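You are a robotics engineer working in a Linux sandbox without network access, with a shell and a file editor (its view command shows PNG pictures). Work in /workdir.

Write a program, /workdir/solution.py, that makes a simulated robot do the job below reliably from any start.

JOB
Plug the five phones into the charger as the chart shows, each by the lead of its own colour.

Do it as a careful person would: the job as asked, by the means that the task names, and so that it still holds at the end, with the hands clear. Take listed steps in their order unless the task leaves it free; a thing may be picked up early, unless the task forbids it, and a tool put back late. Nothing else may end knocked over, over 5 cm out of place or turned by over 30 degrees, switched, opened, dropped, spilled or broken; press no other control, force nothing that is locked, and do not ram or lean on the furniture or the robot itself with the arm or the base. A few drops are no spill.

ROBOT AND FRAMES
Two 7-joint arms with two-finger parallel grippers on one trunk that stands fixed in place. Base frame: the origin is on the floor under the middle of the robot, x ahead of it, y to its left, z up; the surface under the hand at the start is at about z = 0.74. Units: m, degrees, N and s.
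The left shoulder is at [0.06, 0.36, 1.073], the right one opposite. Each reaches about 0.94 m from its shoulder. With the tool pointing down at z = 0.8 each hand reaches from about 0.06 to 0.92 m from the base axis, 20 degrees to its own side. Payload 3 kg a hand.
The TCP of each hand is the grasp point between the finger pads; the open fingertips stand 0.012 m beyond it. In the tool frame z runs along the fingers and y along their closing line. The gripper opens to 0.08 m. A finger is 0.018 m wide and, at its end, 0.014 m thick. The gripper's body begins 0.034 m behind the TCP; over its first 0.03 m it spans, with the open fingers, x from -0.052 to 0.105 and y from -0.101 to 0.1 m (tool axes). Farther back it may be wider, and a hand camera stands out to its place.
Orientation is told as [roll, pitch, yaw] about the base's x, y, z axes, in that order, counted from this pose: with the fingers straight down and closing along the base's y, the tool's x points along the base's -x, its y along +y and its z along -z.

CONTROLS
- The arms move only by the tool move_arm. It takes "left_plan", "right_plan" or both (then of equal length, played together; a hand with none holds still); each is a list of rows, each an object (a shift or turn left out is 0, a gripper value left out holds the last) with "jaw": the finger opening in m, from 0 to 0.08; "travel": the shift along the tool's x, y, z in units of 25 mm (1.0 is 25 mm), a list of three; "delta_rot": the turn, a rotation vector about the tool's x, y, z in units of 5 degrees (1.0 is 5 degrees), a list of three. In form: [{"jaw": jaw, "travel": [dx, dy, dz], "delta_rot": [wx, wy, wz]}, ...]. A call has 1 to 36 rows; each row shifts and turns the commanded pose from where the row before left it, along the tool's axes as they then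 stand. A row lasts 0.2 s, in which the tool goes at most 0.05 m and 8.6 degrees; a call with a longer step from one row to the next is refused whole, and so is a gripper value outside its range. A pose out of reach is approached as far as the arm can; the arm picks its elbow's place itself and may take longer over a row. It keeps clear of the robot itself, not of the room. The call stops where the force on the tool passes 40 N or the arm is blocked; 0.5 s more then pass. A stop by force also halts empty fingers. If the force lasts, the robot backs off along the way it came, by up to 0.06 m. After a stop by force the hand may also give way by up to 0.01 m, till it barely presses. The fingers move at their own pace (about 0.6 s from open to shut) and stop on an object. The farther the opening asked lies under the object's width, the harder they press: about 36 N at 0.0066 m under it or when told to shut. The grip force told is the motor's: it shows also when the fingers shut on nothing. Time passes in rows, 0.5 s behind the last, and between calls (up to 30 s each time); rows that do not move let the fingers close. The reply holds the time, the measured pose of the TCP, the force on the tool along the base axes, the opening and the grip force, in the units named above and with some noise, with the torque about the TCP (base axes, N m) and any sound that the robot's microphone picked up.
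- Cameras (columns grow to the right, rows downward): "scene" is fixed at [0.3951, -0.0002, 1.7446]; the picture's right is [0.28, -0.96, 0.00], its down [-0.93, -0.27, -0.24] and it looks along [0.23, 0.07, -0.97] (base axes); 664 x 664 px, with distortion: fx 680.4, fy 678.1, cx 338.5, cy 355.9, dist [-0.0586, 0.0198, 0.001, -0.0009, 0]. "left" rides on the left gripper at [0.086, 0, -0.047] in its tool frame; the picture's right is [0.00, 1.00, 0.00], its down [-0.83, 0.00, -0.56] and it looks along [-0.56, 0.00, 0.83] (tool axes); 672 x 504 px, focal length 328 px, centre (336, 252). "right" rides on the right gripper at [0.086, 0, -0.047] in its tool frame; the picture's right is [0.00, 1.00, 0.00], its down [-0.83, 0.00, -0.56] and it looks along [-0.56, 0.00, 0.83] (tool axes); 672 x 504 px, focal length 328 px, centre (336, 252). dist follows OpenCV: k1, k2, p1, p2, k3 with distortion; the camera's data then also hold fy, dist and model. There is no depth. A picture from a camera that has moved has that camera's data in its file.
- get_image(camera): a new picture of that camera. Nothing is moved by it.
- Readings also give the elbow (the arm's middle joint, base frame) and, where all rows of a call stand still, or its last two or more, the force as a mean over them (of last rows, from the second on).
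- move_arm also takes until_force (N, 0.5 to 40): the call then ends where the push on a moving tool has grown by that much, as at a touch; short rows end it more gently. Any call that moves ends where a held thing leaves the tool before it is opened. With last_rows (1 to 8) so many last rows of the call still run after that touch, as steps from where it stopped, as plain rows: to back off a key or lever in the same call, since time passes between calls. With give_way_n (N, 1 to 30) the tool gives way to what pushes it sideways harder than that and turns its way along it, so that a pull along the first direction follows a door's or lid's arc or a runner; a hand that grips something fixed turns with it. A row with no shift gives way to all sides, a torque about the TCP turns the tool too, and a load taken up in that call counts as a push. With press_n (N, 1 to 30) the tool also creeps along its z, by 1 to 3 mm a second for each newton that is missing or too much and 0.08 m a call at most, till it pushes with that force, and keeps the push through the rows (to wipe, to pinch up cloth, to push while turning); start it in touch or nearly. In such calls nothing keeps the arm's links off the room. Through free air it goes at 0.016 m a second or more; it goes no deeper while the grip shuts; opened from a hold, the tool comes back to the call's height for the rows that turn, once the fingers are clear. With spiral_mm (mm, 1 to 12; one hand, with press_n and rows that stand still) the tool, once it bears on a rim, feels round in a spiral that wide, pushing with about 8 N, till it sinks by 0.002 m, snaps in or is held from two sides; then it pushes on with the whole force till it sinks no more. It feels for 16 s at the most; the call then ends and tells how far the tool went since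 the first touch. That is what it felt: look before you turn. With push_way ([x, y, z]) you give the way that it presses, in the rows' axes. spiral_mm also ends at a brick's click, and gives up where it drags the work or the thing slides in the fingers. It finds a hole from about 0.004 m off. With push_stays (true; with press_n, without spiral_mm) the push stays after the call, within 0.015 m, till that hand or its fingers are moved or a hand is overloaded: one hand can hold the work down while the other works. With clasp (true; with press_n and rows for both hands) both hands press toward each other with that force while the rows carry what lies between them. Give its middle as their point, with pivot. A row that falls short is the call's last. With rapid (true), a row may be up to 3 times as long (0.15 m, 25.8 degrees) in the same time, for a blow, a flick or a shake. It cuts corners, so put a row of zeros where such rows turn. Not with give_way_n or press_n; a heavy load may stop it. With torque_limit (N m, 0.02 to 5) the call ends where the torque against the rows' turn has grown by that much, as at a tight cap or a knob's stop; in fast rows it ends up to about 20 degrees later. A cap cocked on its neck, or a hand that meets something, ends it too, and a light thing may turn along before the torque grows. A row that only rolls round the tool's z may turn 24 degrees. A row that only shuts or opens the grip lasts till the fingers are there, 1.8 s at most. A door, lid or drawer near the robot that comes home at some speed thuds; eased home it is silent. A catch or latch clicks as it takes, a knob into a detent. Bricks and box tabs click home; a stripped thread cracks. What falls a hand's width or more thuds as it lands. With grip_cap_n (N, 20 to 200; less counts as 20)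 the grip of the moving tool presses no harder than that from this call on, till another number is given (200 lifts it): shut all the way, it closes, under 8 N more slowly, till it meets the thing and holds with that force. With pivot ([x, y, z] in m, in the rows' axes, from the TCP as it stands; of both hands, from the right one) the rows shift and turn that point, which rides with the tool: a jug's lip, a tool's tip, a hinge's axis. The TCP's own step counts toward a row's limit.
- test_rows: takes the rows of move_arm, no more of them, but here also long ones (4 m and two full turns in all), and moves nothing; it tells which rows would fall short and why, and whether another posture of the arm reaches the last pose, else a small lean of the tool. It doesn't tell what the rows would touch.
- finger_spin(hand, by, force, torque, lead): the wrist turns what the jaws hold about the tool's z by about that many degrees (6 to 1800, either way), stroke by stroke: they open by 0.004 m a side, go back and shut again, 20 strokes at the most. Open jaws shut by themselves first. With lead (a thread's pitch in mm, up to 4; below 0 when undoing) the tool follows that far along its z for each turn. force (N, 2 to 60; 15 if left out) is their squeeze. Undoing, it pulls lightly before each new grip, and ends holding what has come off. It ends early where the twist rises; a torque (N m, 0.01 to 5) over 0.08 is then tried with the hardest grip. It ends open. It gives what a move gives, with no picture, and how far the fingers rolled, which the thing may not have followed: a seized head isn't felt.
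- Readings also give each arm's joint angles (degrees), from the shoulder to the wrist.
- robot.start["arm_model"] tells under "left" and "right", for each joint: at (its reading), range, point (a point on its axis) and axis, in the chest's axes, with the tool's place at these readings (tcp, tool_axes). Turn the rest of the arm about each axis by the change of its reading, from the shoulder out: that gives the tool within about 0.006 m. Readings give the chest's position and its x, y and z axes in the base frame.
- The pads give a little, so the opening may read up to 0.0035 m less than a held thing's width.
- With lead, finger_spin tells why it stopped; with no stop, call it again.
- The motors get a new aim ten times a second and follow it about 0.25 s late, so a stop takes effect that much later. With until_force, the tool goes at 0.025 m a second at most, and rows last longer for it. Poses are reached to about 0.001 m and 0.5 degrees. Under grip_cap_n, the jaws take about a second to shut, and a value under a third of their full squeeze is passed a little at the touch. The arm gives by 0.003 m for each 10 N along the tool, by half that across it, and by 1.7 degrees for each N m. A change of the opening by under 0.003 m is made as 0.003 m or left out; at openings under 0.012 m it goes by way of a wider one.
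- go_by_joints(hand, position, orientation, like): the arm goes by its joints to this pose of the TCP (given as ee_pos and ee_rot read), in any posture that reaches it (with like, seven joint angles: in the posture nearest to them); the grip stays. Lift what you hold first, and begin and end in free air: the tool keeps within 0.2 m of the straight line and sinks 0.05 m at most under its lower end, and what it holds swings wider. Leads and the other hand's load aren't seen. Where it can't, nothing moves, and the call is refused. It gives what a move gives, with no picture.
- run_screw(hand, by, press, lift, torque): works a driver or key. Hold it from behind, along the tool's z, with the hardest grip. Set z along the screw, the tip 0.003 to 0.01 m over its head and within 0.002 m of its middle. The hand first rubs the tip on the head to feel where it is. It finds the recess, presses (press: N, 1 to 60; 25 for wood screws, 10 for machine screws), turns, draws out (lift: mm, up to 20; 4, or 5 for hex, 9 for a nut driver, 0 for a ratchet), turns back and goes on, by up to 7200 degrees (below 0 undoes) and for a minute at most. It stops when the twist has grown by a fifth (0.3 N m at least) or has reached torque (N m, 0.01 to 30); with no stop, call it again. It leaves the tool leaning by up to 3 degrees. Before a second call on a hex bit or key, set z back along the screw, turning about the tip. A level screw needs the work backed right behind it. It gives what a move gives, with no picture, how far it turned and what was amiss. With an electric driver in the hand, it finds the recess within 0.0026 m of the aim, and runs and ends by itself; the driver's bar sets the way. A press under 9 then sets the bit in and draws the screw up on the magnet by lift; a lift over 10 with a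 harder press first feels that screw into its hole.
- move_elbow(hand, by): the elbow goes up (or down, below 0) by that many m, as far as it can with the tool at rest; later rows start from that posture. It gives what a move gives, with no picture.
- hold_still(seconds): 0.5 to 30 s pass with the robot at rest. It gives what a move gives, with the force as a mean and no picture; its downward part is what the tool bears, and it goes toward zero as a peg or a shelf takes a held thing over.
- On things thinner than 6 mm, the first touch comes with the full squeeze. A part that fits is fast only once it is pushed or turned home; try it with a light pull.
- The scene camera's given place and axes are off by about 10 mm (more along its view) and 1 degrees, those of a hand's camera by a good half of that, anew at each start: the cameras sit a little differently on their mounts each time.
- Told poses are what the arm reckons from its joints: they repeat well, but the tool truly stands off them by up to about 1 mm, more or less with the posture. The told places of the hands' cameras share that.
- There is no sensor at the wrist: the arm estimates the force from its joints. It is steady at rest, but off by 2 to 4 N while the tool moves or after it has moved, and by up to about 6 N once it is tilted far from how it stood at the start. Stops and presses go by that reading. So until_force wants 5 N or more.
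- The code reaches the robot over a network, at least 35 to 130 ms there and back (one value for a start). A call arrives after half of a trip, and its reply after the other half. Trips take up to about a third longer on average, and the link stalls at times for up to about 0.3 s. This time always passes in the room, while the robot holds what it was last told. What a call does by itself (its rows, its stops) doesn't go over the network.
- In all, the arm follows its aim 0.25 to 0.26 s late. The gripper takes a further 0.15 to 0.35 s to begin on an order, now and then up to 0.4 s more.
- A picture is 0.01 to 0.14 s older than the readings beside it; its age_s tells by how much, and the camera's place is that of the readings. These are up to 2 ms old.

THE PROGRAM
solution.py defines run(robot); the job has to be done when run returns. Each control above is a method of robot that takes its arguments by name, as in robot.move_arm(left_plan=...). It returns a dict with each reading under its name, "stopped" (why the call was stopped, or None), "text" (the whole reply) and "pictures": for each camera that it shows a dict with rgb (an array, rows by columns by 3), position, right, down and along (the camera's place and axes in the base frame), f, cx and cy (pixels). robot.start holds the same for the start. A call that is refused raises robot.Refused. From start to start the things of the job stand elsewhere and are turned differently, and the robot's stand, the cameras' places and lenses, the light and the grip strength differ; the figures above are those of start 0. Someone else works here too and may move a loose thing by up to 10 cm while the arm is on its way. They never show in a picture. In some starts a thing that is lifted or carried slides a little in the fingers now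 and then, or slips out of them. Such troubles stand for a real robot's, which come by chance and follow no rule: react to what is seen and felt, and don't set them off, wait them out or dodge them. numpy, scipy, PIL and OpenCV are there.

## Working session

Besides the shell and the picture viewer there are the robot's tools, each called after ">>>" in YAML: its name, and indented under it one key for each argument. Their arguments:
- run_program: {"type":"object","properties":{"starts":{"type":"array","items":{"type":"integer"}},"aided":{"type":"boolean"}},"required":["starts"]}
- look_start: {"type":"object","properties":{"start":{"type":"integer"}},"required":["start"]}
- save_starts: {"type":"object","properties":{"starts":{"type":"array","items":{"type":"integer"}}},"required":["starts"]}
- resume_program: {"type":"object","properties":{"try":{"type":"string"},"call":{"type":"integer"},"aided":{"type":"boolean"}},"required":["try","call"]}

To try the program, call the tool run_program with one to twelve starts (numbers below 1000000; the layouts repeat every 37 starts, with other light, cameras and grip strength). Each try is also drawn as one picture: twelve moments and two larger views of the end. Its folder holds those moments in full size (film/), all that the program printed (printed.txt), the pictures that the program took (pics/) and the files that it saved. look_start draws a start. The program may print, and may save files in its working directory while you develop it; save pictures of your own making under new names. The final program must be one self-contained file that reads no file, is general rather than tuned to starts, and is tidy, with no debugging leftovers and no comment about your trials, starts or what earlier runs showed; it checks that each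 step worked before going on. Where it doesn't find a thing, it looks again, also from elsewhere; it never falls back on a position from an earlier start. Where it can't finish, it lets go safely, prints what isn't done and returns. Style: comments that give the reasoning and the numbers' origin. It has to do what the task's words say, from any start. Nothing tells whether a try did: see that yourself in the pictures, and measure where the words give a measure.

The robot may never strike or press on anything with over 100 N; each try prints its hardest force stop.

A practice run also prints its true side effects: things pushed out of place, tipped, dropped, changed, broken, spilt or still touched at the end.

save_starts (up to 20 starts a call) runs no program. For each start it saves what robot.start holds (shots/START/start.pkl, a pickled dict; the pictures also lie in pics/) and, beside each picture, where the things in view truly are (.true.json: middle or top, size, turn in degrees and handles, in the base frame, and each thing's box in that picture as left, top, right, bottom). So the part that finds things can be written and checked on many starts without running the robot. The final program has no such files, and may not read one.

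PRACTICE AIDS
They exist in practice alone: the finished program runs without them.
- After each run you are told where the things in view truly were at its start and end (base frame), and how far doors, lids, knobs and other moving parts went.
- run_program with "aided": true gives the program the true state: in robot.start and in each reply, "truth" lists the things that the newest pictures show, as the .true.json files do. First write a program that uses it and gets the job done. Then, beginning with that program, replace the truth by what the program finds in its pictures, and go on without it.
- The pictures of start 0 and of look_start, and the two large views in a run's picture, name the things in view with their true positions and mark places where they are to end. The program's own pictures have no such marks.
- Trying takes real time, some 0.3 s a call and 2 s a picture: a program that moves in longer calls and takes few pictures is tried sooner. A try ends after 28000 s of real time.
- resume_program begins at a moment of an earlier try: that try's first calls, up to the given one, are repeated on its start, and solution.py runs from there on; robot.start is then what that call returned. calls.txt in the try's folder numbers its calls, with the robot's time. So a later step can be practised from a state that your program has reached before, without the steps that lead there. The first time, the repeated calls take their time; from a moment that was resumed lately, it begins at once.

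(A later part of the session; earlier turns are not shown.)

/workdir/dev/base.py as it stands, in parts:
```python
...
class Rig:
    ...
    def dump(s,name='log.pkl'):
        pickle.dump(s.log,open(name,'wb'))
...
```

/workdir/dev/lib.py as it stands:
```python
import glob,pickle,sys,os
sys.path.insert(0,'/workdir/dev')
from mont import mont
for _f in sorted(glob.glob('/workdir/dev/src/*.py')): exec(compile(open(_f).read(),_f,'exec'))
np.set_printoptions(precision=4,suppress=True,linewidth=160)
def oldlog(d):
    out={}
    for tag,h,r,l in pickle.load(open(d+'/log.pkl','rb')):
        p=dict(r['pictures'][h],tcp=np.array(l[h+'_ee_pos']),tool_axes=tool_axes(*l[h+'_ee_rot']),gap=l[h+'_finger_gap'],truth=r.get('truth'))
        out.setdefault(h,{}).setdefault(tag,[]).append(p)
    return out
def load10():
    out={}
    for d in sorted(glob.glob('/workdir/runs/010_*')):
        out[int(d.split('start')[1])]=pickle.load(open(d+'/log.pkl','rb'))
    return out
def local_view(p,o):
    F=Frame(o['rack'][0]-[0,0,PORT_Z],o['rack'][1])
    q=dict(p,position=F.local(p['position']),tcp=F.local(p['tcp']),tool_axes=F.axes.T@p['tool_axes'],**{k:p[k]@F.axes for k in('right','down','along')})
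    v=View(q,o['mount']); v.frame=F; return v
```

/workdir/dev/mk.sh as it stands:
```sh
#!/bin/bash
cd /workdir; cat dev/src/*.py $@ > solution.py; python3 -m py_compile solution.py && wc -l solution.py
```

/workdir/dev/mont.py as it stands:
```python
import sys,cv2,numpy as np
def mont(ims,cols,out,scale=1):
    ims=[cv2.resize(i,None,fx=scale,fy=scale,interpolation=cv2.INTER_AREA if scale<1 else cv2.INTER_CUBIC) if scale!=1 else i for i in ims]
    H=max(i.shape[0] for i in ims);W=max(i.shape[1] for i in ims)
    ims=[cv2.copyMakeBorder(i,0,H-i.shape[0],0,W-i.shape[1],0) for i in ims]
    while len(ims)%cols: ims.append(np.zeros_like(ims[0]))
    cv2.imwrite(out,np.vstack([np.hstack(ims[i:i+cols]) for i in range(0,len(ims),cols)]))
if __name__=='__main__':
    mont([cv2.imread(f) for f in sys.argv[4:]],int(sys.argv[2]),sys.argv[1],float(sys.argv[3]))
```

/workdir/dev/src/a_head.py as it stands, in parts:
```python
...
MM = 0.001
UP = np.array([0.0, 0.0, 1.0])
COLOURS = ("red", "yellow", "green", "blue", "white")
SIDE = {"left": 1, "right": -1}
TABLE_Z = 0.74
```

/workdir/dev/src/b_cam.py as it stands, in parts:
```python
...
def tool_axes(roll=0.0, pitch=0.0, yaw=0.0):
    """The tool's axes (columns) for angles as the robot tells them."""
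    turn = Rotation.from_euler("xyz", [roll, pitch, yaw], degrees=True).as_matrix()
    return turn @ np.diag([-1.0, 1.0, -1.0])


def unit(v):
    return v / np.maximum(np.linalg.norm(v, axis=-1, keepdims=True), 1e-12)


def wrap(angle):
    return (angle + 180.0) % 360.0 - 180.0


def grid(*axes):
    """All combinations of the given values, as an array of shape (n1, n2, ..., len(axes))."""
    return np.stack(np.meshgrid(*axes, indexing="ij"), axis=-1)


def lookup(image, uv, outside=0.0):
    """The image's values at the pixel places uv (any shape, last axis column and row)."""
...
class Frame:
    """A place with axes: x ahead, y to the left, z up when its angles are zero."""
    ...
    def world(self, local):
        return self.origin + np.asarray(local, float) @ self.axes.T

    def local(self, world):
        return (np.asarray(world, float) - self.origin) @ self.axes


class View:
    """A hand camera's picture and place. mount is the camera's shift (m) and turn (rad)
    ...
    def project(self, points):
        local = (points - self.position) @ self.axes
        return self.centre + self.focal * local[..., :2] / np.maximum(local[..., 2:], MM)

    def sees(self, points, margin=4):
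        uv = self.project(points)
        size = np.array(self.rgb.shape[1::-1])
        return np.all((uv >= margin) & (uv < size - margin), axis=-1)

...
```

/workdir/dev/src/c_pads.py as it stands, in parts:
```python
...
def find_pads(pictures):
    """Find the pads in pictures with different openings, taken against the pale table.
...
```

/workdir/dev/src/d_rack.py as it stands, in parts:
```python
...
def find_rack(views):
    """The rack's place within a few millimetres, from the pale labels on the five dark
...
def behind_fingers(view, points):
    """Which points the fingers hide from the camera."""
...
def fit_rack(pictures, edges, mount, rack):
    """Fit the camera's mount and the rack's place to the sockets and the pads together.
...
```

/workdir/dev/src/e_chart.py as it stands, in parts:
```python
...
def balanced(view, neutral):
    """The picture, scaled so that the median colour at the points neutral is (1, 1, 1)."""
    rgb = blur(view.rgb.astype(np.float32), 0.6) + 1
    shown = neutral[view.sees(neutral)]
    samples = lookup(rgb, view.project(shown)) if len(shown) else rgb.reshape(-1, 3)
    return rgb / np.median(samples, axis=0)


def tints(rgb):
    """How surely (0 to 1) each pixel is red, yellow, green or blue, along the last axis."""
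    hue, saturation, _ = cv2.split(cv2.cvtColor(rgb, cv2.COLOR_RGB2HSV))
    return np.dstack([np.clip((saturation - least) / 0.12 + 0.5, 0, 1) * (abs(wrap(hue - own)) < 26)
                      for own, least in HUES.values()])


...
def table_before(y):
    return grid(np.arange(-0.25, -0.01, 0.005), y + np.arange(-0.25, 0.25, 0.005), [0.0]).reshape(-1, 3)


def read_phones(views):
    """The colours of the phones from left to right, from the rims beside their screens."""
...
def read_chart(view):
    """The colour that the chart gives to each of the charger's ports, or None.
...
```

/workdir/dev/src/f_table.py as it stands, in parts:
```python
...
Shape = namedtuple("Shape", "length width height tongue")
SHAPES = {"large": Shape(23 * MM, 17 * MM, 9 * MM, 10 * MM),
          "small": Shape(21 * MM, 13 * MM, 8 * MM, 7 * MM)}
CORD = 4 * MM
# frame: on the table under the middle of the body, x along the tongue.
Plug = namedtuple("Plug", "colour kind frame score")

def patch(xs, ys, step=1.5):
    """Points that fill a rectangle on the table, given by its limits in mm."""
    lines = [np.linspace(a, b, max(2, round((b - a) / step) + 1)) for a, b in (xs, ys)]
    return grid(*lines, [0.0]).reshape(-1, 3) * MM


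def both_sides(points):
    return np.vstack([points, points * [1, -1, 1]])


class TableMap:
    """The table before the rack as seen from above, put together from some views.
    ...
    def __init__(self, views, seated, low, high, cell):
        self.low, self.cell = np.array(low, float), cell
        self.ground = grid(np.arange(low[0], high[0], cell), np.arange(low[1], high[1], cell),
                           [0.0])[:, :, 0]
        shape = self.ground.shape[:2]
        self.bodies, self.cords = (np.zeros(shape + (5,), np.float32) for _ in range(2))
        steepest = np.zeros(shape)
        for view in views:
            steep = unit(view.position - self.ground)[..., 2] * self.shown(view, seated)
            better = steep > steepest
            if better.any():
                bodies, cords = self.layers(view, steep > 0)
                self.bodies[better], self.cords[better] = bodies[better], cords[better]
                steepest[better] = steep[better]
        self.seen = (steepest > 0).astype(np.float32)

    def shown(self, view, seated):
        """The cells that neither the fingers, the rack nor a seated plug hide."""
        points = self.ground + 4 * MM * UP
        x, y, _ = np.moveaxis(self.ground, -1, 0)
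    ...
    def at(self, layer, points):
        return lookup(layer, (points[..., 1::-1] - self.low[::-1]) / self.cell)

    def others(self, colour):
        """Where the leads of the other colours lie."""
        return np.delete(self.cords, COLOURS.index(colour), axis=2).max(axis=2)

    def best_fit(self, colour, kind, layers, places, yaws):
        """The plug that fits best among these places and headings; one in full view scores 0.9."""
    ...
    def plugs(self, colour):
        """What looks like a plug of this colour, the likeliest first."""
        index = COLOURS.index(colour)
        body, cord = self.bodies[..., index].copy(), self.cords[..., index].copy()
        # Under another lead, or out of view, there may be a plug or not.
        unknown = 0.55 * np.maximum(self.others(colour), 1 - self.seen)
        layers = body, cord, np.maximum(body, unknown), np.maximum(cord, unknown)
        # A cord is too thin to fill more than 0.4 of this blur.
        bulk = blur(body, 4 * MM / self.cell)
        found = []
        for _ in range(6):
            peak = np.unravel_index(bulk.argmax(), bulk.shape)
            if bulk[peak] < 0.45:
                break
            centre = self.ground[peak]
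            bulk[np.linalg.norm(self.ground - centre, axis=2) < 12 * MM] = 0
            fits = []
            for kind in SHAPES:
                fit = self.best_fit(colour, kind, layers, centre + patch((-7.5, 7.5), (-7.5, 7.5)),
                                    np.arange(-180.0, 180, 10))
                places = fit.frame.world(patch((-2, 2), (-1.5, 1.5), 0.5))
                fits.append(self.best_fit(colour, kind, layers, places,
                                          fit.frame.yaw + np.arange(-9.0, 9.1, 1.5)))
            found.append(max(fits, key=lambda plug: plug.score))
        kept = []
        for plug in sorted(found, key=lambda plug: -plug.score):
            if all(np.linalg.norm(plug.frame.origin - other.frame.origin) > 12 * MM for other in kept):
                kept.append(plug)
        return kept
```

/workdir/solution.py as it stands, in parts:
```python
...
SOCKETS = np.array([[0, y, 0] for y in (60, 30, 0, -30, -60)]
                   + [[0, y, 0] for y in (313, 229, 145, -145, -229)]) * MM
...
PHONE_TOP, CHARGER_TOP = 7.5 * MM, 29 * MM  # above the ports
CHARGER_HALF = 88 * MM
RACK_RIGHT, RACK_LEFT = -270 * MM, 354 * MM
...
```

View /workdir/v/a.png

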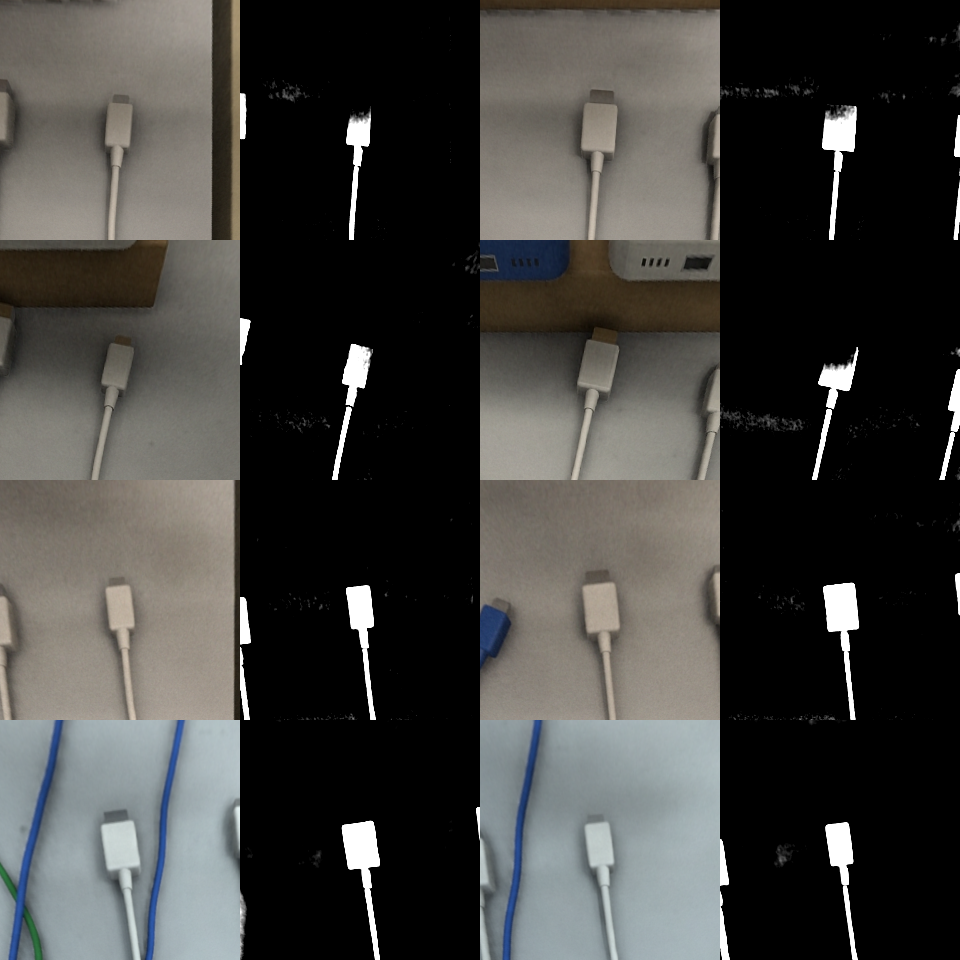

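```bash
cd /workdir; sed -i 's/Shape(23 \* MM, 17 \* MM, 9 \* MM, 10 \* MM)/Shape(24 * MM, 17 * MM, 9 * MM, 9 * MM)/' dev/src/f_table.py
cat >> dev/src/f_table.py <<'E'

    def follow_cord(self, plug):
        """Frames on the plug's cord, 6 mm apart and pointing to the plug, as far as it is seen."""
        own = self.cords[..., COLOURS.index(plug.colour)].copy()
        layer = np.maximum(own, 0.5 * self.others(plug.colour))
        # The first 10 mm behind the body are a stiff sleeve.
        frame = Frame(plug.frame.world([-SHAPES[plug.kind].length / 2 - 8 * MM, 0, 0]), plug.frame.yaw)
        ahead = patch((-14, -4), (-0.5, 0.5))
        for _ in range(22):
            ways = [Frame(frame.origin, frame.yaw + turn) for turn in np.arange(-24, 24.1, 3)]
            found = np.array([self.at(layer, way.world(ahead)).mean() for way in ways])
            if found.max() < 0.3:
                return
            yaw = np.mean([way.yaw for way, f in zip(ways, found) if f > found.max() - 0.05])
            frame = Frame(Frame(frame.origin, yaw).world([-6 * MM, 0, 0]), yaw)
            yield frame

    def clutter(self, frame, colour, width, margin=0.0):
        """The area (mm2) of leads where the fingers would come down round a thing this wide."""
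        along = (-10 - margin, 13 + margin)
        outer = (width + ROOM) / 2 / MM + 15 + margin
        foreign = patch(along, (-outer, outer))
        # A slanting view smears the plug's own colour by up to 6 mm.
        own = both_sides(patch(along, (width / 2 / MM + 6, outer)))
        layer = self.cords[..., COLOURS.index(colour)].copy()
        covered = np.r_[self.at(self.others(colour), frame.world(foreign)), self.at(layer, frame.world(own))]
        return np.sum(covered > 0.5) * 1.5 ** 2


def is_plugged(views, socket, colour, kind):
    """Whether the views show a plug of this colour in the socket; None if none shows the place."""
    shape = SHAPES[kind]
    # From where the cameras look, the back of a plug is seen against wood or the dark charger.
    back = patch((3 - shape.length / MM, 9 - shape.length / MM), (-3.5, 3.5))
    back += SOCKETS[socket] + shape.height / 2 * UP
    views = [view for view in views if view.sees(back).all() and not behind_fingers(view, back).any()]
    if not views:
        return None
    view = min(views, key=lambda v: abs(v.position[1] - SOCKETS[socket, 1]))
    rgb = lookup(balanced(view, table_before(view.position[1])), view.project(back))
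    if colour == "white":
        return bool(np.mean(rgb.min(axis=1) > np.maximum(0.55, 0.8 * rgb.max(axis=1))) > 0.6)
    return bool(tints(rgb[None])[..., COLOURS.index(colour)].mean() > 0.6)
E
python3 - <<'E'
p='/workdir/dev/src/f_table.py'; s=open(p).read()
s=s.replace("CORD = 4 * MM\n","CORD = 4 * MM\nROOM = 7 * MM   # how much wider than a thing the fingers are opened to take it\n")
s=s.replace("    def others(self, colour):\n        \"\"\"Where the leads of the other colours lie.\"\"\"\n        return np.delete(self.cords, COLOURS.index(colour), axis=2).max(axis=2)\n\n","")
s=s.replace("        self.seen = (steepest > 0).astype(np.float32)\n","""        self.seen = (steepest > 0).astype(np.float32)
        self.bodies, self.cords = ({colour: layers[..., i].copy() for i, colour in enumerate(COLOURS)}
                                   for layers in (bodies, cords))
        self.others = {colour: np.delete(cords, i, axis=2).max(axis=2) for i, colour in enumerate(COLOURS)}
""")
s=s.replace("self.bodies, self.cords = (np.zeros(shape + (5,), np.float32) for _ in range(2))","bodies, cords = (np.zeros(shape + (5,), np.float32) for _ in range(2))")
s=s.replace("""                bodies, cords = self.layers(view, steep > 0)
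                self.bodies[better], self.cords[better] = bodies[better], cords[better]
""","""                bodies[better], cords[better] = (layer[better] for layer in self.layers(view, steep > 0))
""")
s=s.replace("""        index = COLOURS.index(colour)
        body, cord = self.bodies[..., index].copy(), self.cords[..., index].copy()
""","""        body, cord = self.bodies[colour], self.cords[colour]
""").replace("self.others(colour)","self.others[colour]").replace("self.others(plug.colour)","self.others[plug.colour]")
s=s.replace("""        own = self.cords[..., COLOURS.index(plug.colour)].copy()
        layer = np.maximum(own,""","""        layer = np.maximum(self.cords[plug.colour],""")
s=s.replace("""        layer = self.cords[..., COLOURS.index(colour)].copy()
        covered = np.r_[self.at(self.others[colour], frame.world(foreign)), self.at(layer, frame.world(own))]
""","""        covered = np.r_[self.at(self.others[colour], frame.world(foreign)),
                        self.at(self.cords[colour], frame.world(own))]
""")
open(p,'w').write(s)
E
cat > dev/src/g_arm.py <<'E'

# ---------------------------------------------------------------- the arms

OPEN = 0.08
WRIST_LENGTH = 0.207   # from the TCP back to the wrist's last bend
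WRIST_REACH = 0.797    # farthest that point gets from the shoulder with the elbow still bent


class Arm:
    """One arm. Its poses are given in self.frame: at first the base frame, later the
    rack's frame as this arm and its camera reckon it."""

    def __init__(self, robot, hand):
        self.robot, self.hand, self.side = robot, hand, SIDE[hand]
        self.reply = start = robot.start
        self.shoulder = start["chest position"] + np.dot(start["arm_model"][hand]["point"][0],
                                                         start["chest axes"])
        self.frame = Frame([0, 0, 0])
        self.mount = np.zeros(6)
        self.pad_edges = None
        self.parked = False

    @property
    def tcp(self):
        return self.frame.local(self.reply[self.hand + "_ee_pos"])

    @property
    def axes(self):
        return self.frame.axes.T @ tool_axes(*self.reply[self.hand + "_ee_rot"])

    @property
    def gap(self):
        return self.reply[self.hand + "_finger_gap"]

    def heard(self, sound):
        return any("heard" in line and sound in line for line in self.reply["text"].splitlines())

    def spare_reach(self, tcp, axes):
        """How much farther than this pose the arm could stretch."""
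        wrist = self.frame.world(tcp - WRIST_LENGTH * axes[:, 2])
        return WRIST_REACH - np.linalg.norm(wrist - self.shoulder)

    def play(self, rows, **options):
        """Play rows; returns why the arm stopped early, or None."""
        self.parked = False
        for first in range(0, len(rows), 36):
            plan = {self.hand + "_plan": rows[first:first + 36]}
            self.reply = self.robot.move_arm(**plan, **options)
            if self.reply["stopped"]:
                break
        return self.reply["stopped"]

    def move(self, *poses, step=0.04, jaw=None, rest=1, **options):
        """Go through the poses (tcp, axes) in straight lines, starting from the measured one."""
        tcp, axes = self.tcp, self.axes
        rows = []
        for goal, goal_axes in poses:
            turn = Rotation.from_matrix(axes.T @ goal_axes).as_rotvec(degrees=True)
            count = int(max(np.linalg.norm(goal - tcp) / step, np.linalg.norm(turn) / 7.5)) + 1
            for i in range(count):
                now = axes @ Rotation.from_rotvec(turn * i / count, degrees=True).as_matrix()
                rows.append({"travel": ((goal - tcp) @ now / count / 0.025).tolist(),
                             "delta_rot": (turn / count / 5).tolist()})
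            tcp, axes = goal, goal_axes
        if jaw is not None:
            rows[0]["jaw"] = float(jaw)
        return self.play(rows + [{}] * rest, **options)

    def shift(self, by, **options):
        return self.move((self.tcp + by, self.axes), **options)

    def place(self, tcp, axes, **options):
        """Move to a pose, and correct what the arm falls short of it by over 0.5 mm."""
        for _ in range(3):
            stopped = self.move((tcp, axes), **options)
            if stopped or np.linalg.norm(self.tcp - tcp) < 0.5 * MM:
                break
        return stopped

    def grip(self, opening):
        self.play([{"jaw": float(opening)}, {}, {}])

    def picture(self):
        picture = self.robot.get_image(camera=self.hand)["pictures"][self.hand]
        turned = {key: picture[key] @ self.frame.axes for key in ("right", "down", "along")}
        return dict(picture, position=self.frame.local(picture["position"]), **turned,
                    tcp=self.tcp, tool_axes=self.axes, gap=self.gap)

    def look_from(self, tcp, axes, jaw=None):
        """Take a picture from this pose, drawn toward the shoulder as far as the reach asks."""
        tcp = np.array(tcp, float)
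        while self.spare_reach(tcp, axes) < 0.01:
            tcp += 0.005 * unit((self.frame.local(self.shoulder) - tcp) * [1, 1, 0])
        self.move((tcp, axes), jaw=jaw, rest=2)
        return View(self.picture(), self.mount)

    def park(self):
        """Out of the other arm's way: high, and before its own shoulder."""
        if not self.parked:
            place = self.frame.local([0.45, 0.42 * self.side, TABLE_Z + 0.26])
            above = np.r_[self.tcp[:2], max(self.tcp[2], place[2] - 0.12)]
            self.move((above, self.axes), (place, self.frame.axes.T @ tool_axes()), rest=0)
            self.parked = True
E
cat > dev/src/h_setup.py <<'E'

# ---------------------------------------------------------------- getting to know the place

class Unfinished(Exception):
    """The job cannot be carried on; the message says why."""


def calibrate_on_pads(arm):
    """A first mount for the camera, from the pads seen shut and open against the table."""
    for x, y in ((0.46, 0.20), (0.49, 0.10), (0.46, 0.30), (0.52, 0.25)):
        arm.move((np.array([x, y * arm.side, TABLE_Z + 0.16]), tool_axes(pitch=22)), jaw=0.0, rest=3)
        shut = arm.picture()
        arm.grip(OPEN)
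        found = find_pads([shut, arm.picture()])
        if found:
            arm.mount, arm.pad_edges = found
            return
    raise Unfinished(f"the {arm.hand} camera does not show the finger pads")


def locate_rack(arms):
    """Calibrate both cameras roughly and find the rack, from other poses if need be."""
    for x, y, z in ((0.58, 0.10, 0.25), (0.52, 0.16, 0.31), (0.64, 0.16, 0.31)):
        views = []
        for arm in arms:
            if arm.pad_edges is None:
                calibrate_on_pads(arm)
            views.append(arm.look_from([x, y * arm.side, TABLE_Z + z], tool_axes(pitch=-10)))
            arm.park()
        rack = find_rack(views)
        if rack:
            return rack
    raise Unfinished("the charger and the phones were not found")


def calibrate_on_rack(arm, rack):
    """Fit mount and rack to near views of the sockets, so that what this arm's camera
    and joints get wrong cancels out when it aims at one."""
    # Places of the TCP in the rack's frame (y toward the arm's own side), and its pitch.
    first = [(-0.10, 0.10, 0.134, -10), (-0.05, 0.23, 0.084, -10), (-0.05, 0.13, 0.084, -10),
             (-0.05, 0.02, 0.084, -10), (-0.10, 0.04, 0.084, -20)]
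    more = [(-0.07, 0.06, 0.094, -15), (-0.04, 0.09, 0.104, 0), (-0.07, 0.18, 0.094, -15)]
    pictures = []
    for places in (first, more):
        for x, y, z, pitch in places:
            view = arm.look_from(rack.world([x, y * arm.side, z]), tool_axes(0, pitch, rack.yaw))
            pictures.append(view.picture)
        mount, fitted, agreeing = fit_rack(pictures, arm.pad_edges, arm.mount, rack)
        # Ten unknowns; twelve sightings give twenty-four numbers for them.
        if agreeing >= 12:
            arm.mount, arm.frame = mount, fitted
            return
    raise Unfinished(f"the {arm.hand} camera does not show the sockets")


def learn_sockets(arms):
    """The socket that each plug (colour, kind) belongs in."""
    for x, y, z, pitch in ((-0.02, 0.05, 0.30, -15), (-0.06, 0.10, 0.34, -22), (-0.04, 0.0, 0.25, -25)):
        views = []
        for arm in arms:
            views.append(arm.look_from([x, y * arm.side + 0.02, z], tool_axes(pitch=pitch)))
            arm.park()
        phones = read_phones(views)
        charts = [chart for chart in map(read_chart, views) if chart]
        if phones and charts and charts[0] == charts[-1]:
            return {(colour, "large" if socket < 5 else "small"): socket
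                    for socket, colour in enumerate(charts[0] + phones)}
    raise Unfinished("the chart or the phones' colours could not be read")
E
cat > dev/src/i_plan.py <<'E'

# ---------------------------------------------------------------- planning a grasp

# Leaning the fingers 10 degrees ahead lifts the gripper's front over the charger and adds
# reach; upright, its back stays higher; 16 degrees is for the farthest sockets.
PITCHES = (-10, 0, -16)
# The TCP goes this far behind the body's middle: the fingers then stay 4 mm from the rack.
BEHIND = 5 * MM
SKIM = 1.2 * MM        # the fingertips' height over the table when they take a thing
CARRY = 52 * MM        # and when they carry it: over seated plugs and their cords
FREE = 12              # mm2 of clutter that are only noise in the map
MAX_YAW = 95           # the wrist turns 110 degrees one way
# The gripper's underside and the fingers' ends, in tool axes.
UNDERSIDE = grid(np.linspace(-0.052, 0.105, 17), np.linspace(-0.101, 0.101, 21), [-0.034]).reshape(-1, 3)
FINGERTIPS = grid([-0.011, 0, 0.011], np.linspace(-0.027, 0.027, 10), [0.012]).reshape(-1, 3)

# frame: on the table under the TCP, with the tool's yaw. width: of what is pinched.
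Grasp = namedtuple("Grasp", "arm frame pitch width clutter")


def tool_pose(frame, pitch, height=SKIM):
    """The pose over this frame that has the fingers' lowest corner at this height."""
    lean = np.radians(pitch)
    drop = 12.3 * MM * np.cos(lean) + 9 * MM * abs(np.sin(lean))
    return frame.origin + (height + drop) * UP, tool_axes(0, pitch, frame.yaw)


def seated_pose(socket, kind, pitch):
    """The tool's pose when the plug that it took from the table is home in the socket."""
    shape = SHAPES[kind]
    frame = Frame([-shape.length / 2 - BEHIND, SOCKETS[socket, 1], 0])
    return tool_pose(frame, pitch, SKIM + PORT_Z - shape.height / 2)


def clears_rack(tcp, axes, seated):
    """Whether gripper and fingers keep 2 mm from the rack and the seated plugs."""
    x, y, z = (tcp + np.vstack([UNDERSIDE, FINGERTIPS]) @ axes.T).T
    heights = [PHONE_TOP * ((x > -3 * MM) & (y > RACK_RIGHT - 3 * MM) & (y < RACK_LEFT + 3 * MM)),
               CHARGER_TOP * ((x > -3 * MM) & (abs(y) < CHARGER_HALF + 5 * MM))]
    # With its sleeve, a seated plug stands 35 mm out.
    heights += [(PORT_Z + 4.5 * MM) * ((x > -0.038) & (abs(y - SOCKETS[socket, 1]) < 0.011))
                for socket in seated]
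    height = np.max(heights, axis=0)
    return not np.any((height > 0) & (z < height + 2 * MM))


def ways_to_reach(arms, frame, seated, socket=None, kind=None):
    """The (arm, pitch) pairs that get at this frame, and at the socket too if one is given."""
    if abs(frame.yaw) > MAX_YAW:
        return []
    ways = []
    for rank, pitch in enumerate(PITCHES):
        poses = [tool_pose(frame, pitch)]
        if not clears_rack(*poses[0], seated):
            continue
        if socket is not None:
            poses.append(seated_pose(socket, kind, pitch))
        for arm in arms:
            spare = min(arm.spare_reach(*pose) for pose in poses)
            if spare > 6 * MM:
                ways.append((0.03 * rank - min(spare, 0.04) - 0.01 * spare, arm, pitch))
    return [way[1:] for way in sorted(ways, key=lambda way: way[0])]


def body_frame(plug, behind=BEHIND):
    return Frame(plug.frame.world([-behind, 0, 0]), plug.frame.yaw)


def direct_grasp(arms, table, plug, socket, seated):
    """The grasp from which one arm can put the plug straight into its socket, or None."""
    frame, width = body_frame(plug), SHAPES[plug.kind].width
    for arm, pitch in ways_to_reach(arms, frame, seated, socket, plug.kind):
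        return Grasp(arm, frame, pitch, width, table.clutter(frame, plug.colour, width))
    return None


def loose_grasps(arms, table, plug, seated):
    """Grasps that are good enough to move the plug to a better place, the best first:
    on its body, or on its cord, as near to the body as the clutter lets them be."""
    width = SHAPES[plug.kind].width
    holds = [(body_frame(plug, behind), width) for behind in (BEHIND, -4 * MM, 10 * MM)]
    holds += [(frame, CORD) for frame in table.follow_cord(plug)]
    grasps = []
    for rank, (frame, width) in enumerate(holds):
        # The fingers are alike, so a thing that points backward is taken the other way round.
        frame = Frame(frame.origin, wrap(2 * frame.yaw) / 2)
        for arm, pitch in ways_to_reach(arms, frame, seated)[:1]:
            clutter = table.clutter(frame, plug.colour, width)
            grasps.append((clutter + 5 * rank, Grasp(arm, frame, pitch, width, clutter)))
    return [grasp for _, grasp in sorted(grasps, key=lambda pair: pair[0])]


def free_spot(arms, table, plug, grasp, socket, partner, seated):
    """Where to put the held thing down, so that the plug lies free and one arm reaches
    both it and its socket. partner is the socket that holds the lead's other end, or None."""
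    width = SHAPES[plug.kind].width
    turn = np.clip(wrap(grasp.frame.yaw - plug.frame.yaw), -MAX_YAW, MAX_YAW)
    offset = grasp.frame.local(body_frame(plug).origin)
    spots = []
    # Nearer to the rack the gripper has no room; farther off, the table ends.
    for place in grid(np.arange(-0.22, -0.06, 0.015), np.arange(-0.26, 0.40, 0.015), [0.0]).reshape(-1, 3):
        distance = np.linalg.norm(place - body_frame(plug).origin)
        # The cord is 0.4 m long; up to 0.3 m from its other end it stays slack.
        taut = partner is not None and np.linalg.norm(place - SOCKETS[partner]) > 0.30
        if not 0.025 < distance < 0.3 or taut:
            continue
        goal = Frame(Frame(place, turn).world(-offset), turn)
        pose = tool_pose(goal, grasp.pitch)
        if grasp.arm.spare_reach(*pose) < 0.01 or goal.origin[0] < -0.29:
            continue
        # The margin allows for the stiff cord, which turns the plug a little when it is let go.
        clutter = (table.foreign(Frame(place), plug.colour, width, 0)
                   + 0.3 * table.foreign(Frame(place), plug.colour, width, 10)
                   + 0.5 * table.foreign(goal, plug.colour, grasp.width, 0))
        spots.append((clutter + 400 * distance, place, goal))
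    for _, place, goal in sorted(spots, key=lambda spot: spot[0]):
        ahead = Frame(place + [0.015, 0, 0])
        if (clears_rack(*tool_pose(goal, grasp.pitch), seated)
                and ways_to_reach(arms, ahead, seated, socket, plug.kind)):
            return goal
    return None
E
python3 - <<'E'
p='/workdir/dev/src/f_table.py'; s=open(p).read()
a=s.index("    def clutter"); b=s.index("\n\ndef is_plugged")
s=s[:a]+'''    def covered(self, layer, frame, points):
        return np.sum(self.at(layer, frame.world(points)) > 0.5) * 1.5 ** 2

    def foreign(self, frame, colour, width, margin):
        """The area (mm2) of other leads on and beside a thing this wide, where fingers
        18 by 14 mm would come down, or within margin (mm) of that."""
        outer = (width + ROOM) / 2 / MM + 15 + margin
        return self.covered(self.others[colour], frame, patch((-10 - margin, 13 + margin), (-outer, outer)))

    def clutter(self, frame, colour, width):
        """The same with the thing's own lead, whose colour a slanting view smears by 6 mm."""
        beside = both_sides(patch((-10, 13), (width / 2 / MM + 6, (width + ROOM) / 2 / MM + 15)))
        return self.foreign(frame, colour, width, 0) + self.covered(self.cords[colour], frame, beside)
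'''+s[b:]
open(p,'w').write(s)
E
cat > dev/src/j_job.py <<'E'

# ---------------------------------------------------------------- the job

class Job:
    """The work on the ten plugs, one move at a time, each after a new look at the table."""

    def __init__(self, arms, sockets):
        self.arms, self.sockets = arms, sockets
        self.seated = set()
        self.tries = dict.fromkeys(sockets, 0)
        self.table = None
        self.plugs = {}

    # ------------------------------------------------------------ looking

    def survey(self, variant=0):
        """Look at the whole table with both hands; note which plugs are in and where the rest lie."""
        # Places of the TCP and its pitch: first from over the leads, then from elsewhere.
        x, left, right, z, pitch = ((-0.14, 0.20, -0.13, 0.22, 14), (-0.20, 0.30, -0.22, 0.24, 14),
                                    (-0.12, 0.13, -0.17, 0.17, 5))[variant % 3]
        # The hand that is at work gets out of the way first.
        views = [arm.look_from([x, left if arm.side > 0 else right, z], tool_axes(pitch=pitch), OPEN)
                 for arm in sorted(self.arms, key=lambda arm: arm.parked)]
        for (colour, kind), socket in self.sockets.items():
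            if socket in self.seated and is_plugged(views, socket, colour, kind) is False:
                log("not plugged", colour, kind)
                self.seated.remove(socket)
        self.table = TableMap(views, self.seated, (-0.33, -0.42), (0.0, 0.50), MM)
        self.plugs = {}
        for colour in COLOURS:
            wanted = [kind for kind in SHAPES if self.sockets[colour, kind] not in self.seated]
            for plug in self.table.plugs(colour) if wanted else []:
                if plug.score > 0.5 and wanted:
                    # From this far the size may be mistaken; the near look settles it.
                    kind = plug.kind if plug.kind in wanted else wanted[0]
                    wanted.remove(kind)
                    self.plugs[colour, kind] = plug._replace(kind=kind)
        snap(self, views)

    def look_closely(self, arm, plug, around):
        """The plug and the table round it from 0.18 m above, or None if it is not there."""
        for other in self.arms:
            if other is not arm:
                other.park()
        yaw = np.clip(around.yaw, -45, 45)
        centre = (plug.frame.origin + around.origin) / 2
        half = 0.06 + np.abs(plug.frame.origin - centre)[:2]
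        for ahead, height, pitch in ((0.04, 0.115, 15), (0.0, 0.14, 5)):
            # Where the arm cannot get over the plug, the camera has to look farther ahead.
            while pitch > -10 and arm.spare_reach(Frame(centre, yaw).world([ahead, 0, height]),
                                                  tool_axes(0, pitch, yaw)) < 0.01:
                pitch, ahead = pitch - 5, ahead - 0.008
            view = arm.look_from(Frame(centre, yaw).world([ahead, 0, height]), tool_axes(0, pitch, yaw), OPEN)
            table = TableMap([view], self.seated, centre[:2] - half, centre[:2] + half, MM / 2)
            for near in table.plugs(plug.colour):
                log("  near", near.kind, near.frame.origin[:2], near.frame.yaw, near.score, "pitch", pitch)
                if (np.linalg.norm(near.frame.origin - plug.frame.origin) < 0.02
                        and near.score > min(0.75, plug.score - 0.05)):
                    return near, table
        return None

    # ------------------------------------------------------------ choosing

    def due(self):
        """The plugs that may go in now.

        A finger just fits between two of the charger's plugs, with 0.3 mm to spare; so the
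        row is grown outward from the first plug, and each new one has one neighbour only."""
        row = [socket for socket in self.seated if socket < 5]
        return [key for key, socket in self.sockets.items() if socket not in self.seated
                and (socket >= 5 or not row or min(abs(socket - other) for other in row) == 1)]

    def partner(self, plug):
        """The socket in which the lead's other end is seated, or None."""
        socket = self.sockets[plug.colour, "small" if plug.kind == "large" else "large"]
        return socket if socket in self.seated else None

    def choose(self):
        """The next plug, a grasp on it, and whether it can go straight in; or None."""
        choices = []
        for key in self.due():
            if key not in self.plugs or self.tries[key] >= MAX_TRIES:
                continue
            plug = self.plugs[key]
            grasp = direct_grasp(self.arms, self.table, plug, self.sockets[key], self.seated)
            direct = grasp is not None and grasp.clutter < FREE
            if not direct:
                grasps = loose_grasps(self.arms, self.table, plug, self.seated)
                if not grasps:
                    continue
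                grasp = grasps[0]
            # Plugs near the rack go first, before the finished leads come to hang over them.
            cost = (0 if direct else 1 + grasp.clutter / 200) + 0.3 * self.tries[key] - plug.frame.origin[0]
            choices.append((cost, plug, grasp, direct))
        return min(choices, key=lambda choice: choice[0])[1:] if choices else None

    # ------------------------------------------------------------ handling

    def take(self, grasp):
        """Pinch the thing; True if the opening then tells that the fingers hold it."""
        arm = grasp.arm
        tcp, axes = tool_pose(grasp.frame, grasp.pitch)
        arm.move((tcp + CARRY * UP, axes), jaw=grasp.width + ROOM, rest=2)
        stopped = arm.move((tcp + 12 * MM * UP, axes), step=0.005, until_force=12)
        stopped = stopped or arm.move((tcp, axes), step=0.002, until_force=12)
        # On a cord the fingers stop 4 mm up, and still get hold of a plug's upper half.
        log("  down", (arm.tcp - tcp) / MM, stopped)
        if stopped and arm.tcp[2] > tcp[2] + 4 * MM:
            return False
        arm.grip(0.0)
        log("  gap", arm.gap)
        return arm.gap > grasp.width - 3.5 * MM

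    def let_go(self, arm, aside=0.0, room=ROOM):
        """Open the fingers by no more than is needed, and draw them straight up."""
        arm.shift([0, aside, 0], jaw=arm.gap + room, rest=5)
        arm.shift(15 * MM * UP, step=0.003, rest=0)
        arm.move((np.r_[arm.tcp[:2], 0.1], arm.axes), step=0.02, rest=0)

    def lift(self, grasp, back):
        """Raise what is held, drawing it back along its cord. False if it is lost."""
        tcp, axes = tool_pose(grasp.frame, grasp.pitch, CARRY)
        tcp = tcp + back
        return not grasp.arm.move((tcp - 0.6 * CARRY * UP, axes), (tcp, axes), step=0.012, rest=0)

    def put_down(self, plug, grasp):
        """Lay the lifted plug where it is easy to take; back in its place if there is none."""
        arm = grasp.arm
        goal = free_spot(self.arms, self.table, plug, grasp, self.sockets[plug.colour, plug.kind],
                         self.partner(plug), self.seated) or grasp.frame
        log("  put down at", goal.origin[:2], goal.yaw)
        if not arm.move(tool_pose(goal, grasp.pitch, CARRY), step=0.02):
            arm.move(tool_pose(goal, grasp.pitch, SKIM + MM), step=0.004, until_force=8)
        self.let_go(arm)

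    def insert(self, plug, grasp):
        """Carry the lifted plug to its socket and push it home; True if it snapped in."""
        arm, socket = grasp.arm, self.sockets[plug.colour, plug.kind]
        home, axes = seated_pose(socket, plug.kind, grasp.pitch)
        # Half a millimetre away from a neighbour the finger passes it, and the socket still
        # takes the tongue.
        away = sum(other - socket for other in self.seated if max(socket, other) < 5 and abs(other - socket) == 1)
        home = home + [0, 0.5 * MM * away, 0]
        touch = home - [SHAPES[plug.kind].tongue, 0, 0]
        before = touch - [0.012, 0, 0]
        above = np.r_[before[:2], arm.tcp[2]]
        if arm.move((above, axes), step=0.02):
            return False
        for width in (4, 7):
            if arm.place(before, axes, step=0.005) or arm.gap < grasp.width - 3.5 * MM:
                break
            arm.move((touch - [3 * MM, 0, 0], axes), step=0.003, until_force=12)
            log("  before", (arm.tcp - home) / MM, arm.gap)
            # The plugs snap in at about 13 N.
            arm.play([{}] * 3, press_n=18, spiral_mm=width, push_way=arm.axes[0].tolist())
            log("  pushed", (arm.tcp - home) / MM, arm.gap, arm.heard("snap"), arm.reply[arm.hand + "_ee_rot"])
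            if arm.heard("snap") and not arm.heard("pop"):
                self.seated.add(socket)
                beside = socket < 5 and (socket - 1 in self.seated or socket < 4 and socket + 1 in self.seated)
                self.let_go(arm, MM * away, 3 * MM if beside else ROOM)
                return True
            arm.move((np.r_[before[0], arm.tcp[1:]], arm.axes), step=0.004)
        arm.move((np.r_[arm.tcp[:2], above[2]], axes), step=0.01)
        return False

    def handle(self, plug, grasp, direct):
        """One move: put the plug in, or else lay it where that can be done next."""
        arm = grasp.arm
        self.tries[plug.colour, plug.kind] += 1
        seen = self.look_closely(arm, plug, grasp.frame)
        if seen is None:
            return
        plug, table = seen
        key = plug.colour, plug.kind
        grasp = direct_grasp([arm], table, plug, self.sockets[key], self.seated) if key in self.due() else None
        direct = grasp is not None and grasp.clutter < FREE
        if not direct:
            grasps = loose_grasps([arm], table, plug, self.seated)
            if not grasps:
                return
            grasp = grasps[0]
        log("  grasp", direct, grasp.frame.origin[:2], grasp.pitch, grasp.width, grasp.clutter)
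        if not self.take(grasp):
            self.let_go(arm)
            return
        # A gap of over a millimetre more than the plug's width has a cord in it too.
        direct = direct and arm.gap < grasp.width + MM
        nose = plug.frame.world([SHAPES[plug.kind].length / 2 + SHAPES[plug.kind].tongue, 0, 0])
        back = np.array([min(0.0, -0.015 - nose[0]), 0, 0])
        if grasp.width == CORD:
            back = back + Frame([0, 0, 0], plug.frame.yaw).world([-0.035, 0, 0])
        if not self.lift(grasp, back):
            self.let_go(arm)
        elif not (direct and self.insert(plug, grasp)):
            self.put_down(plug, grasp)

    def work(self):
        misses = 0
        while misses < 3:
            self.survey(misses)
            if len(self.seated) == len(self.sockets):
                return
            choice = self.choose()
            if choice:
                misses = 0
                log(choice[0].colour, choice[0].kind, choice[0].frame.origin[:2], choice[0].frame.yaw, choice[1].arm.hand, choice[2], choice[1].clutter)
                self.handle(*choice)
            else:
                misses += 1
        raise Unfinished("no plug that is due can be seen and taken")


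MAX_TRIES = 7


def run(robot):
    arms = [Arm(robot, hand) for hand in SIDE]
    job = None
    try:
        for arm in arms:
            arm.park()
        rack = locate_rack(arms)
        for arm in arms:
            calibrate_on_rack(arm, rack)
            arm.park()
        job = Job(arms, learn_sockets(arms))
        job.work()
        print("All five phones are plugged in as the chart shows.")
    except (Unfinished, robot.Refused) as trouble:
        left = [" ".join(key) for key, socket in job.sockets.items() if socket not in job.seated] if job else ["all"]
        print(f"Not done ({trouble}). Plugs that are not in: {', '.join(left)}.")
    for arm in arms:
        arm.park()
    finish(job)
E
cat > dev/z_dev.py <<'E'

import pickle
LOG=[]; SNAPS=[]
def log(*a):
    LOG.append(' '.join(str(np.round(x,3 if np.ndim(x) and np.abs(x).max()<0.6 else 4 if abs(np.max(x))<0.1 else 2)) if isinstance(x,(float,np.ndarray,np.floating)) else str(x)[:90] for x in a))
    open('log.txt','a').write(LOG[-1]+'\n')
def snap(job,views):
    M=job.table; pal=np.array([[0,0,255],[0,220,255],[0,200,0],[255,80,0],[255,255,255]])
    im=np.clip(sum((M.cords[c]+M.bodies[c])[...,None]*pal[i]*0.5 for i,c in enumerate(COLOURS))+M.seen[...,None]*40,0,255).astype(np.uint8)[::-1,::-1].copy()
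    px=lambda p:(int(im.shape[1]-(p[1]-M.low[1])/MM),int(im.shape[0]-(p[0]-M.low[0])/MM))
    for (c,k),p in job.plugs.items():
        cv2.line(im,px(p.frame.origin),px(p.frame.world([0.025,0,0])),(255,0,255),1); cv2.putText(im,k[0].upper()+str(int(p.score*100)),px(p.frame.origin+[0,-0.012,0]),0,0.4,(255,0,255),1)
    cv2.putText(im,str(len(SNAPS)),(5,25),0,0.8,(255,255,255),2)
    cv2.imwrite('map%02d.png'%len(SNAPS),im); log('== survey',len(SNAPS),sorted(job.seated),'t',int(job.arms[0].reply['clock']))
    SNAPS.append([({k:v for k,v in v.picture.items()},v.position) for v in views])
    pickle.dump(dict(last=[(v.picture) for v in views],mounts={a.hand:a.mount for a in job.arms},frames={a.hand:(a.frame.origin,a.frame.yaw) for a in job.arms},sockets=job.sockets),open('state.pkl','wb'))
def finish(job):
    if job: print('moves',sum(job.tries.values()),{' '.join(k):v for k,v in job.tries.items() if v!=1})
E
dev/mk.sh dev/z_dev.py
```

```text
1121 solution.py
```

>>> run_program:
  starts: [0,2,3]
  aided: true

```text
start 0: the program ran to its end; ended at 101 s after 56 calls; force stops 0; side effects: none; picture: runs/011_start0/film.png
truly, at the start (base frame, m): red charging lead middle [0.638, 0.331, 0.742]; red small plug middle [0.77, 0.3, 0.744], turned -117.0 degrees; red large plug middle [0.741, 0.242, 0.744], turned -117.0 degrees; yellow charging lead middle [0.477, 0.034, 0.741]; yellow small plug middle [0.601, 0.089, 0.744], turned -80.0 degrees; yellow large plug middle [0.613, 0.026, 0.744], turned -80.0 degrees; green charging lead middle [0.567, 0.058, 0.744]; green small plug middle [0.698, 0.086, 0.744], turned -94.0 degrees; green large plug middle [0.694, 0.022, 0.744], turned -94.0 degrees; blue charging lead middle [0.625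, -0.126, 0.742]; blue small plug middle [0.76, -0.138, 0.744], turned -81.0 degrees; blue large plug middle [0.751, -0.074, 0.744], turned -81.0 degrees; white charging lead middle [0.591, -0.25, 0.742]; white small plug middle [0.722, -0.284, 0.744], turned -91.0 degrees; white large plug middle [0.724, -0.22, 0.744], turned -91.0 degrees; phone body middle [0.577, -0.518, 0.748], turned -90.0 degrees
truly, at the end (base frame, m): red charging lead middle [0.638, 0.331, 0.742]; red small plug middle [0.77, 0.3, 0.744], turned -117.0 degrees; red large plug middle [0.741, 0.242, 0.744], turned -117.0 degrees; yellow charging lead middle [0.477, 0.034, 0.741]; yellow small plug middle [0.601, 0.089, 0.744], turned -80.0 degrees; yellow large plug middle [0.613, 0.026, 0.744], turned -80.0 degrees; green charging lead middle [0.567, 0.058, 0.744]; green small plug middle [0.698, 0.086, 0.744], turned -94.0 degrees; green large plug middle [0.694, 0.022, 0.744], turned -94.0 degrees; blue charging lead middle [0.625, -0.126, 0.742]; blue small plug middle [0.76, -0.138, 0.744], turned -81.0 degrees; blue large plug middle [0.751, -0.074, 0.744], turned -81.0 degrees; white charging lead middle [0.591, -0.25, 0.742]; white small plug middle [0.722, -0.284, 0.744], turned -91.0 degrees; white large plug middle [0.724, -0.22, 0.744], turned -91.0 degrees; phone body middle [0.577, -0.518, 0.748], turned -90.0 degrees
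truly, parts that move: brown box right front ear turns from 90 (shut) to 0 (open) degrees: -0 at the start, -0 to -0 on the way, -0 at the end
Not done (the chart or the phones' colours could not be read). Plugs that are not in: all.

start 2: the program ran to its end; ended at 101 s after 56 calls; force stops 0; side effects: none; picture: runs/011_start2/film.png
truly, at the start (base frame, m): red charging lead middle [0.544, 0.215, 0.742]; red small plug middle [0.679, 0.215, 0.744], turned -103.0 degrees; red large plug middle [0.665, 0.153, 0.744], turned -103.0 degrees; yellow charging lead middle [0.494, 0.013, 0.742]; yellow small plug middle [0.629, 0.004, 0.744], turned -107.0 degrees; yellow large plug middle [0.61, -0.057, 0.744], turned -107.0 degrees; green charging lead middle [0.578, 0.038, 0.742]; green small plug middle [0.704, -0.017, 0.744], turned -127.0 degrees; green large plug middle [0.661, -0.065, 0.744], turned -119.0 degrees; blue charging lead middle [0.614, -0.116, 0.742]; blue small plug middle [0.717, -0.201, 0.744], turned -119.0 degrees; blue large plug middle [0.748, -0.145, 0.744], turned -119.0 degrees; white charging lead middle [0.59, -0.338, 0.742]; white small plug middle [0.719, -0.38, 0.744], turned -94.0 degrees; white large plug middle [0.725, -0.316, 0.744], turned -94.0 degrees; phone body middle [0.577, -0.618, 0.748], turned -90.0 degrees
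truly, at the end (base frame, m): red charging lead middle [0.544, 0.215, 0.742]; red small plug middle [0.679, 0.215, 0.744], turned -103.0 degrees; red large plug middle [0.665, 0.153, 0.744], turned -103.0 degrees; yellow charging lead middle [0.494, 0.013, 0.742]; yellow small plug middle [0.629, 0.004, 0.744], turned -107.0 degrees; yellow large plug middle [0.61, -0.057, 0.744], turned -107.0 degrees; green charging lead middle [0.578, 0.038, 0.742]; green small plug middle [0.704, -0.017, 0.744], turned -127.0 degrees; green large plug middle [0.661, -0.065, 0.744], turned -119.0 degrees; blue charging lead middle [0.614, -0.116, 0.742]; blue small plug middle [0.717, -0.201, 0.744], turned -119.0 degrees; blue large plug middle [0.748, -0.145, 0.744], turned -119.0 degrees; white charging lead middle [0.59, -0.338, 0.742]; white small plug middle [0.719, -0.38, 0.744], turned -94.0 degrees; white large plug middle [0.725, -0.316, 0.744], turned -94.0 degrees; brown box right front ear middle [0.563, 0.532, 0.741], turned to -0.0 degrees (shut 90.0, open 0.0)
truly, parts that move: brown box right front ear turns from 90 (shut) to 0 (open) degrees: -0 at the start, -0 to -0 on the way, -0 at the end; brown box right side turns from 90 (shut) to 0 (open) degrees: 0 at the start, 0 to 0 on the way, 0 at the end
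Not done (the chart or the phones' colours could not be read). Plugs that are not in: all.

start 3: the program ran to its end; ended at 96 s after 56 calls; force stops 0; side effects: none; picture: runs/011_start3/film.png
truly, at the start (base frame, m): red charging lead middle [0.483, 0.321, 0.742]; red small plug middle [0.617, 0.301, 0.744], turned -112.0 degrees; red large plug middle [0.594, 0.242, 0.744], turned -112.0 degrees; yellow charging lead middle [0.456, 0.147, 0.742]; yellow small plug middle [0.582, 0.199, 0.744], turned -81.0 degrees; yellow large plug middle [0.592, 0.136, 0.744], turned -81.0 degrees; green charging lead middle [0.523, 0.052, 0.742]; green small plug middle [0.658, 0.049, 0.744], turned -105.0 degrees; green large plug middle [0.642, -0.013, 0.744], turned -105.0 degrees; blue charging lead middle [0.454, -0.114, 0.742]; blue small plug middle [0.588, -0.101, 0.744], turned -71.0 degrees; blue large plug middle [0.567, -0.041, 0.744], turned -71.0 degrees; white charging lead middle [0.533, -0.203, 0.742]; white small plug middle [0.656, -0.262, 0.744], turned -102.0 degrees; white large plug middle [0.669, -0.199, 0.744], turned -102.0 degrees; boxed battery middle [0.599, 0.51, 0.748], turned -90.0 degrees
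truly, at the end (base frame, m): red charging lead middle [0.483, 0.321, 0.742]; red small plug middle [0.617, 0.301, 0.744], turned -112.0 degrees; red large plug middle [0.594, 0.242, 0.744], turned -112.0 degrees; yellow charging lead middle [0.456, 0.147, 0.742]; yellow small plug middle [0.582, 0.199, 0.744], turned -81.0 degrees; yellow large plug middle [0.592, 0.136, 0.744], turned -81.0 degrees; green charging lead middle [0.523, 0.052, 0.742]; green small plug middle [0.658, 0.049, 0.744], turned -105.0 degrees; green large plug middle [0.642, -0.013, 0.744], turned -105.0 degrees; blue charging lead middle [0.454, -0.114, 0.742]; blue small plug middle [0.588, -0.101, 0.744], turned -71.0 degrees; blue large plug middle [0.567, -0.041, 0.744], turned -71.0 degrees; white charging lead middle [0.533, -0.203, 0.742]; white small plug middle [0.656, -0.262, 0.744], turned -102.0 degrees; white large plug middle [0.669, -0.199, 0.744], turned -102.0 degrees; phone body middle [0.477, -0.518, 0.748], turned -90.0 degrees
Not done (the chart or the phones' colours could not be read). Plugs that are not in: all.
```

```bash
cd /workdir; wc -l dev/src/*; python3 - <<'E'
exec(open('dev/lib.py').read())
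D=load10()
nc=name_colours
def name_colours(s):
    r=nc(s)
    if r is None: print(s)
    return r
for s in list(D)[:3]:
    print(s,[read_chart(local_view(o['chart'],o)) for o in D[s].values()],read_phones([local_view(o['chart'],o) for o in D[s].values()]))
E
ls runs/011_start0/pics | tail -12; python3 dev/mont.py v/a.png 2 0.7 $(ls runs/011_start0/pics/*.png | tail -6 | head -2)
```

```text
   26 dev/src/a_head.py
   99 dev/src/b_cam.py
   62 dev/src/c_pads.py
  120 dev/src/d_rack.py
   90 dev/src/e_chart.py
  180 dev/src/f_table.py
  103 dev/src/g_arm.py
   68 dev/src/h_setup.py
  121 dev/src/i_plan.py
  234 dev/src/j_job.py
 1103 total
11 [None, None] ['red', 'yellow', 'green', 'blue', 'white']
12 [None, None] ['red', 'yellow', 'green', 'blue', 'white']
2 [None, None] ['red', 'yellow', 'green', 'blue', 'white']
049_left.json
049_left.png
053_right.json
053_right.png
057_left.json
057_left.png
061_right.json
061_right.png
065_left.json
065_left.png
069_right.json
069_right.png
```

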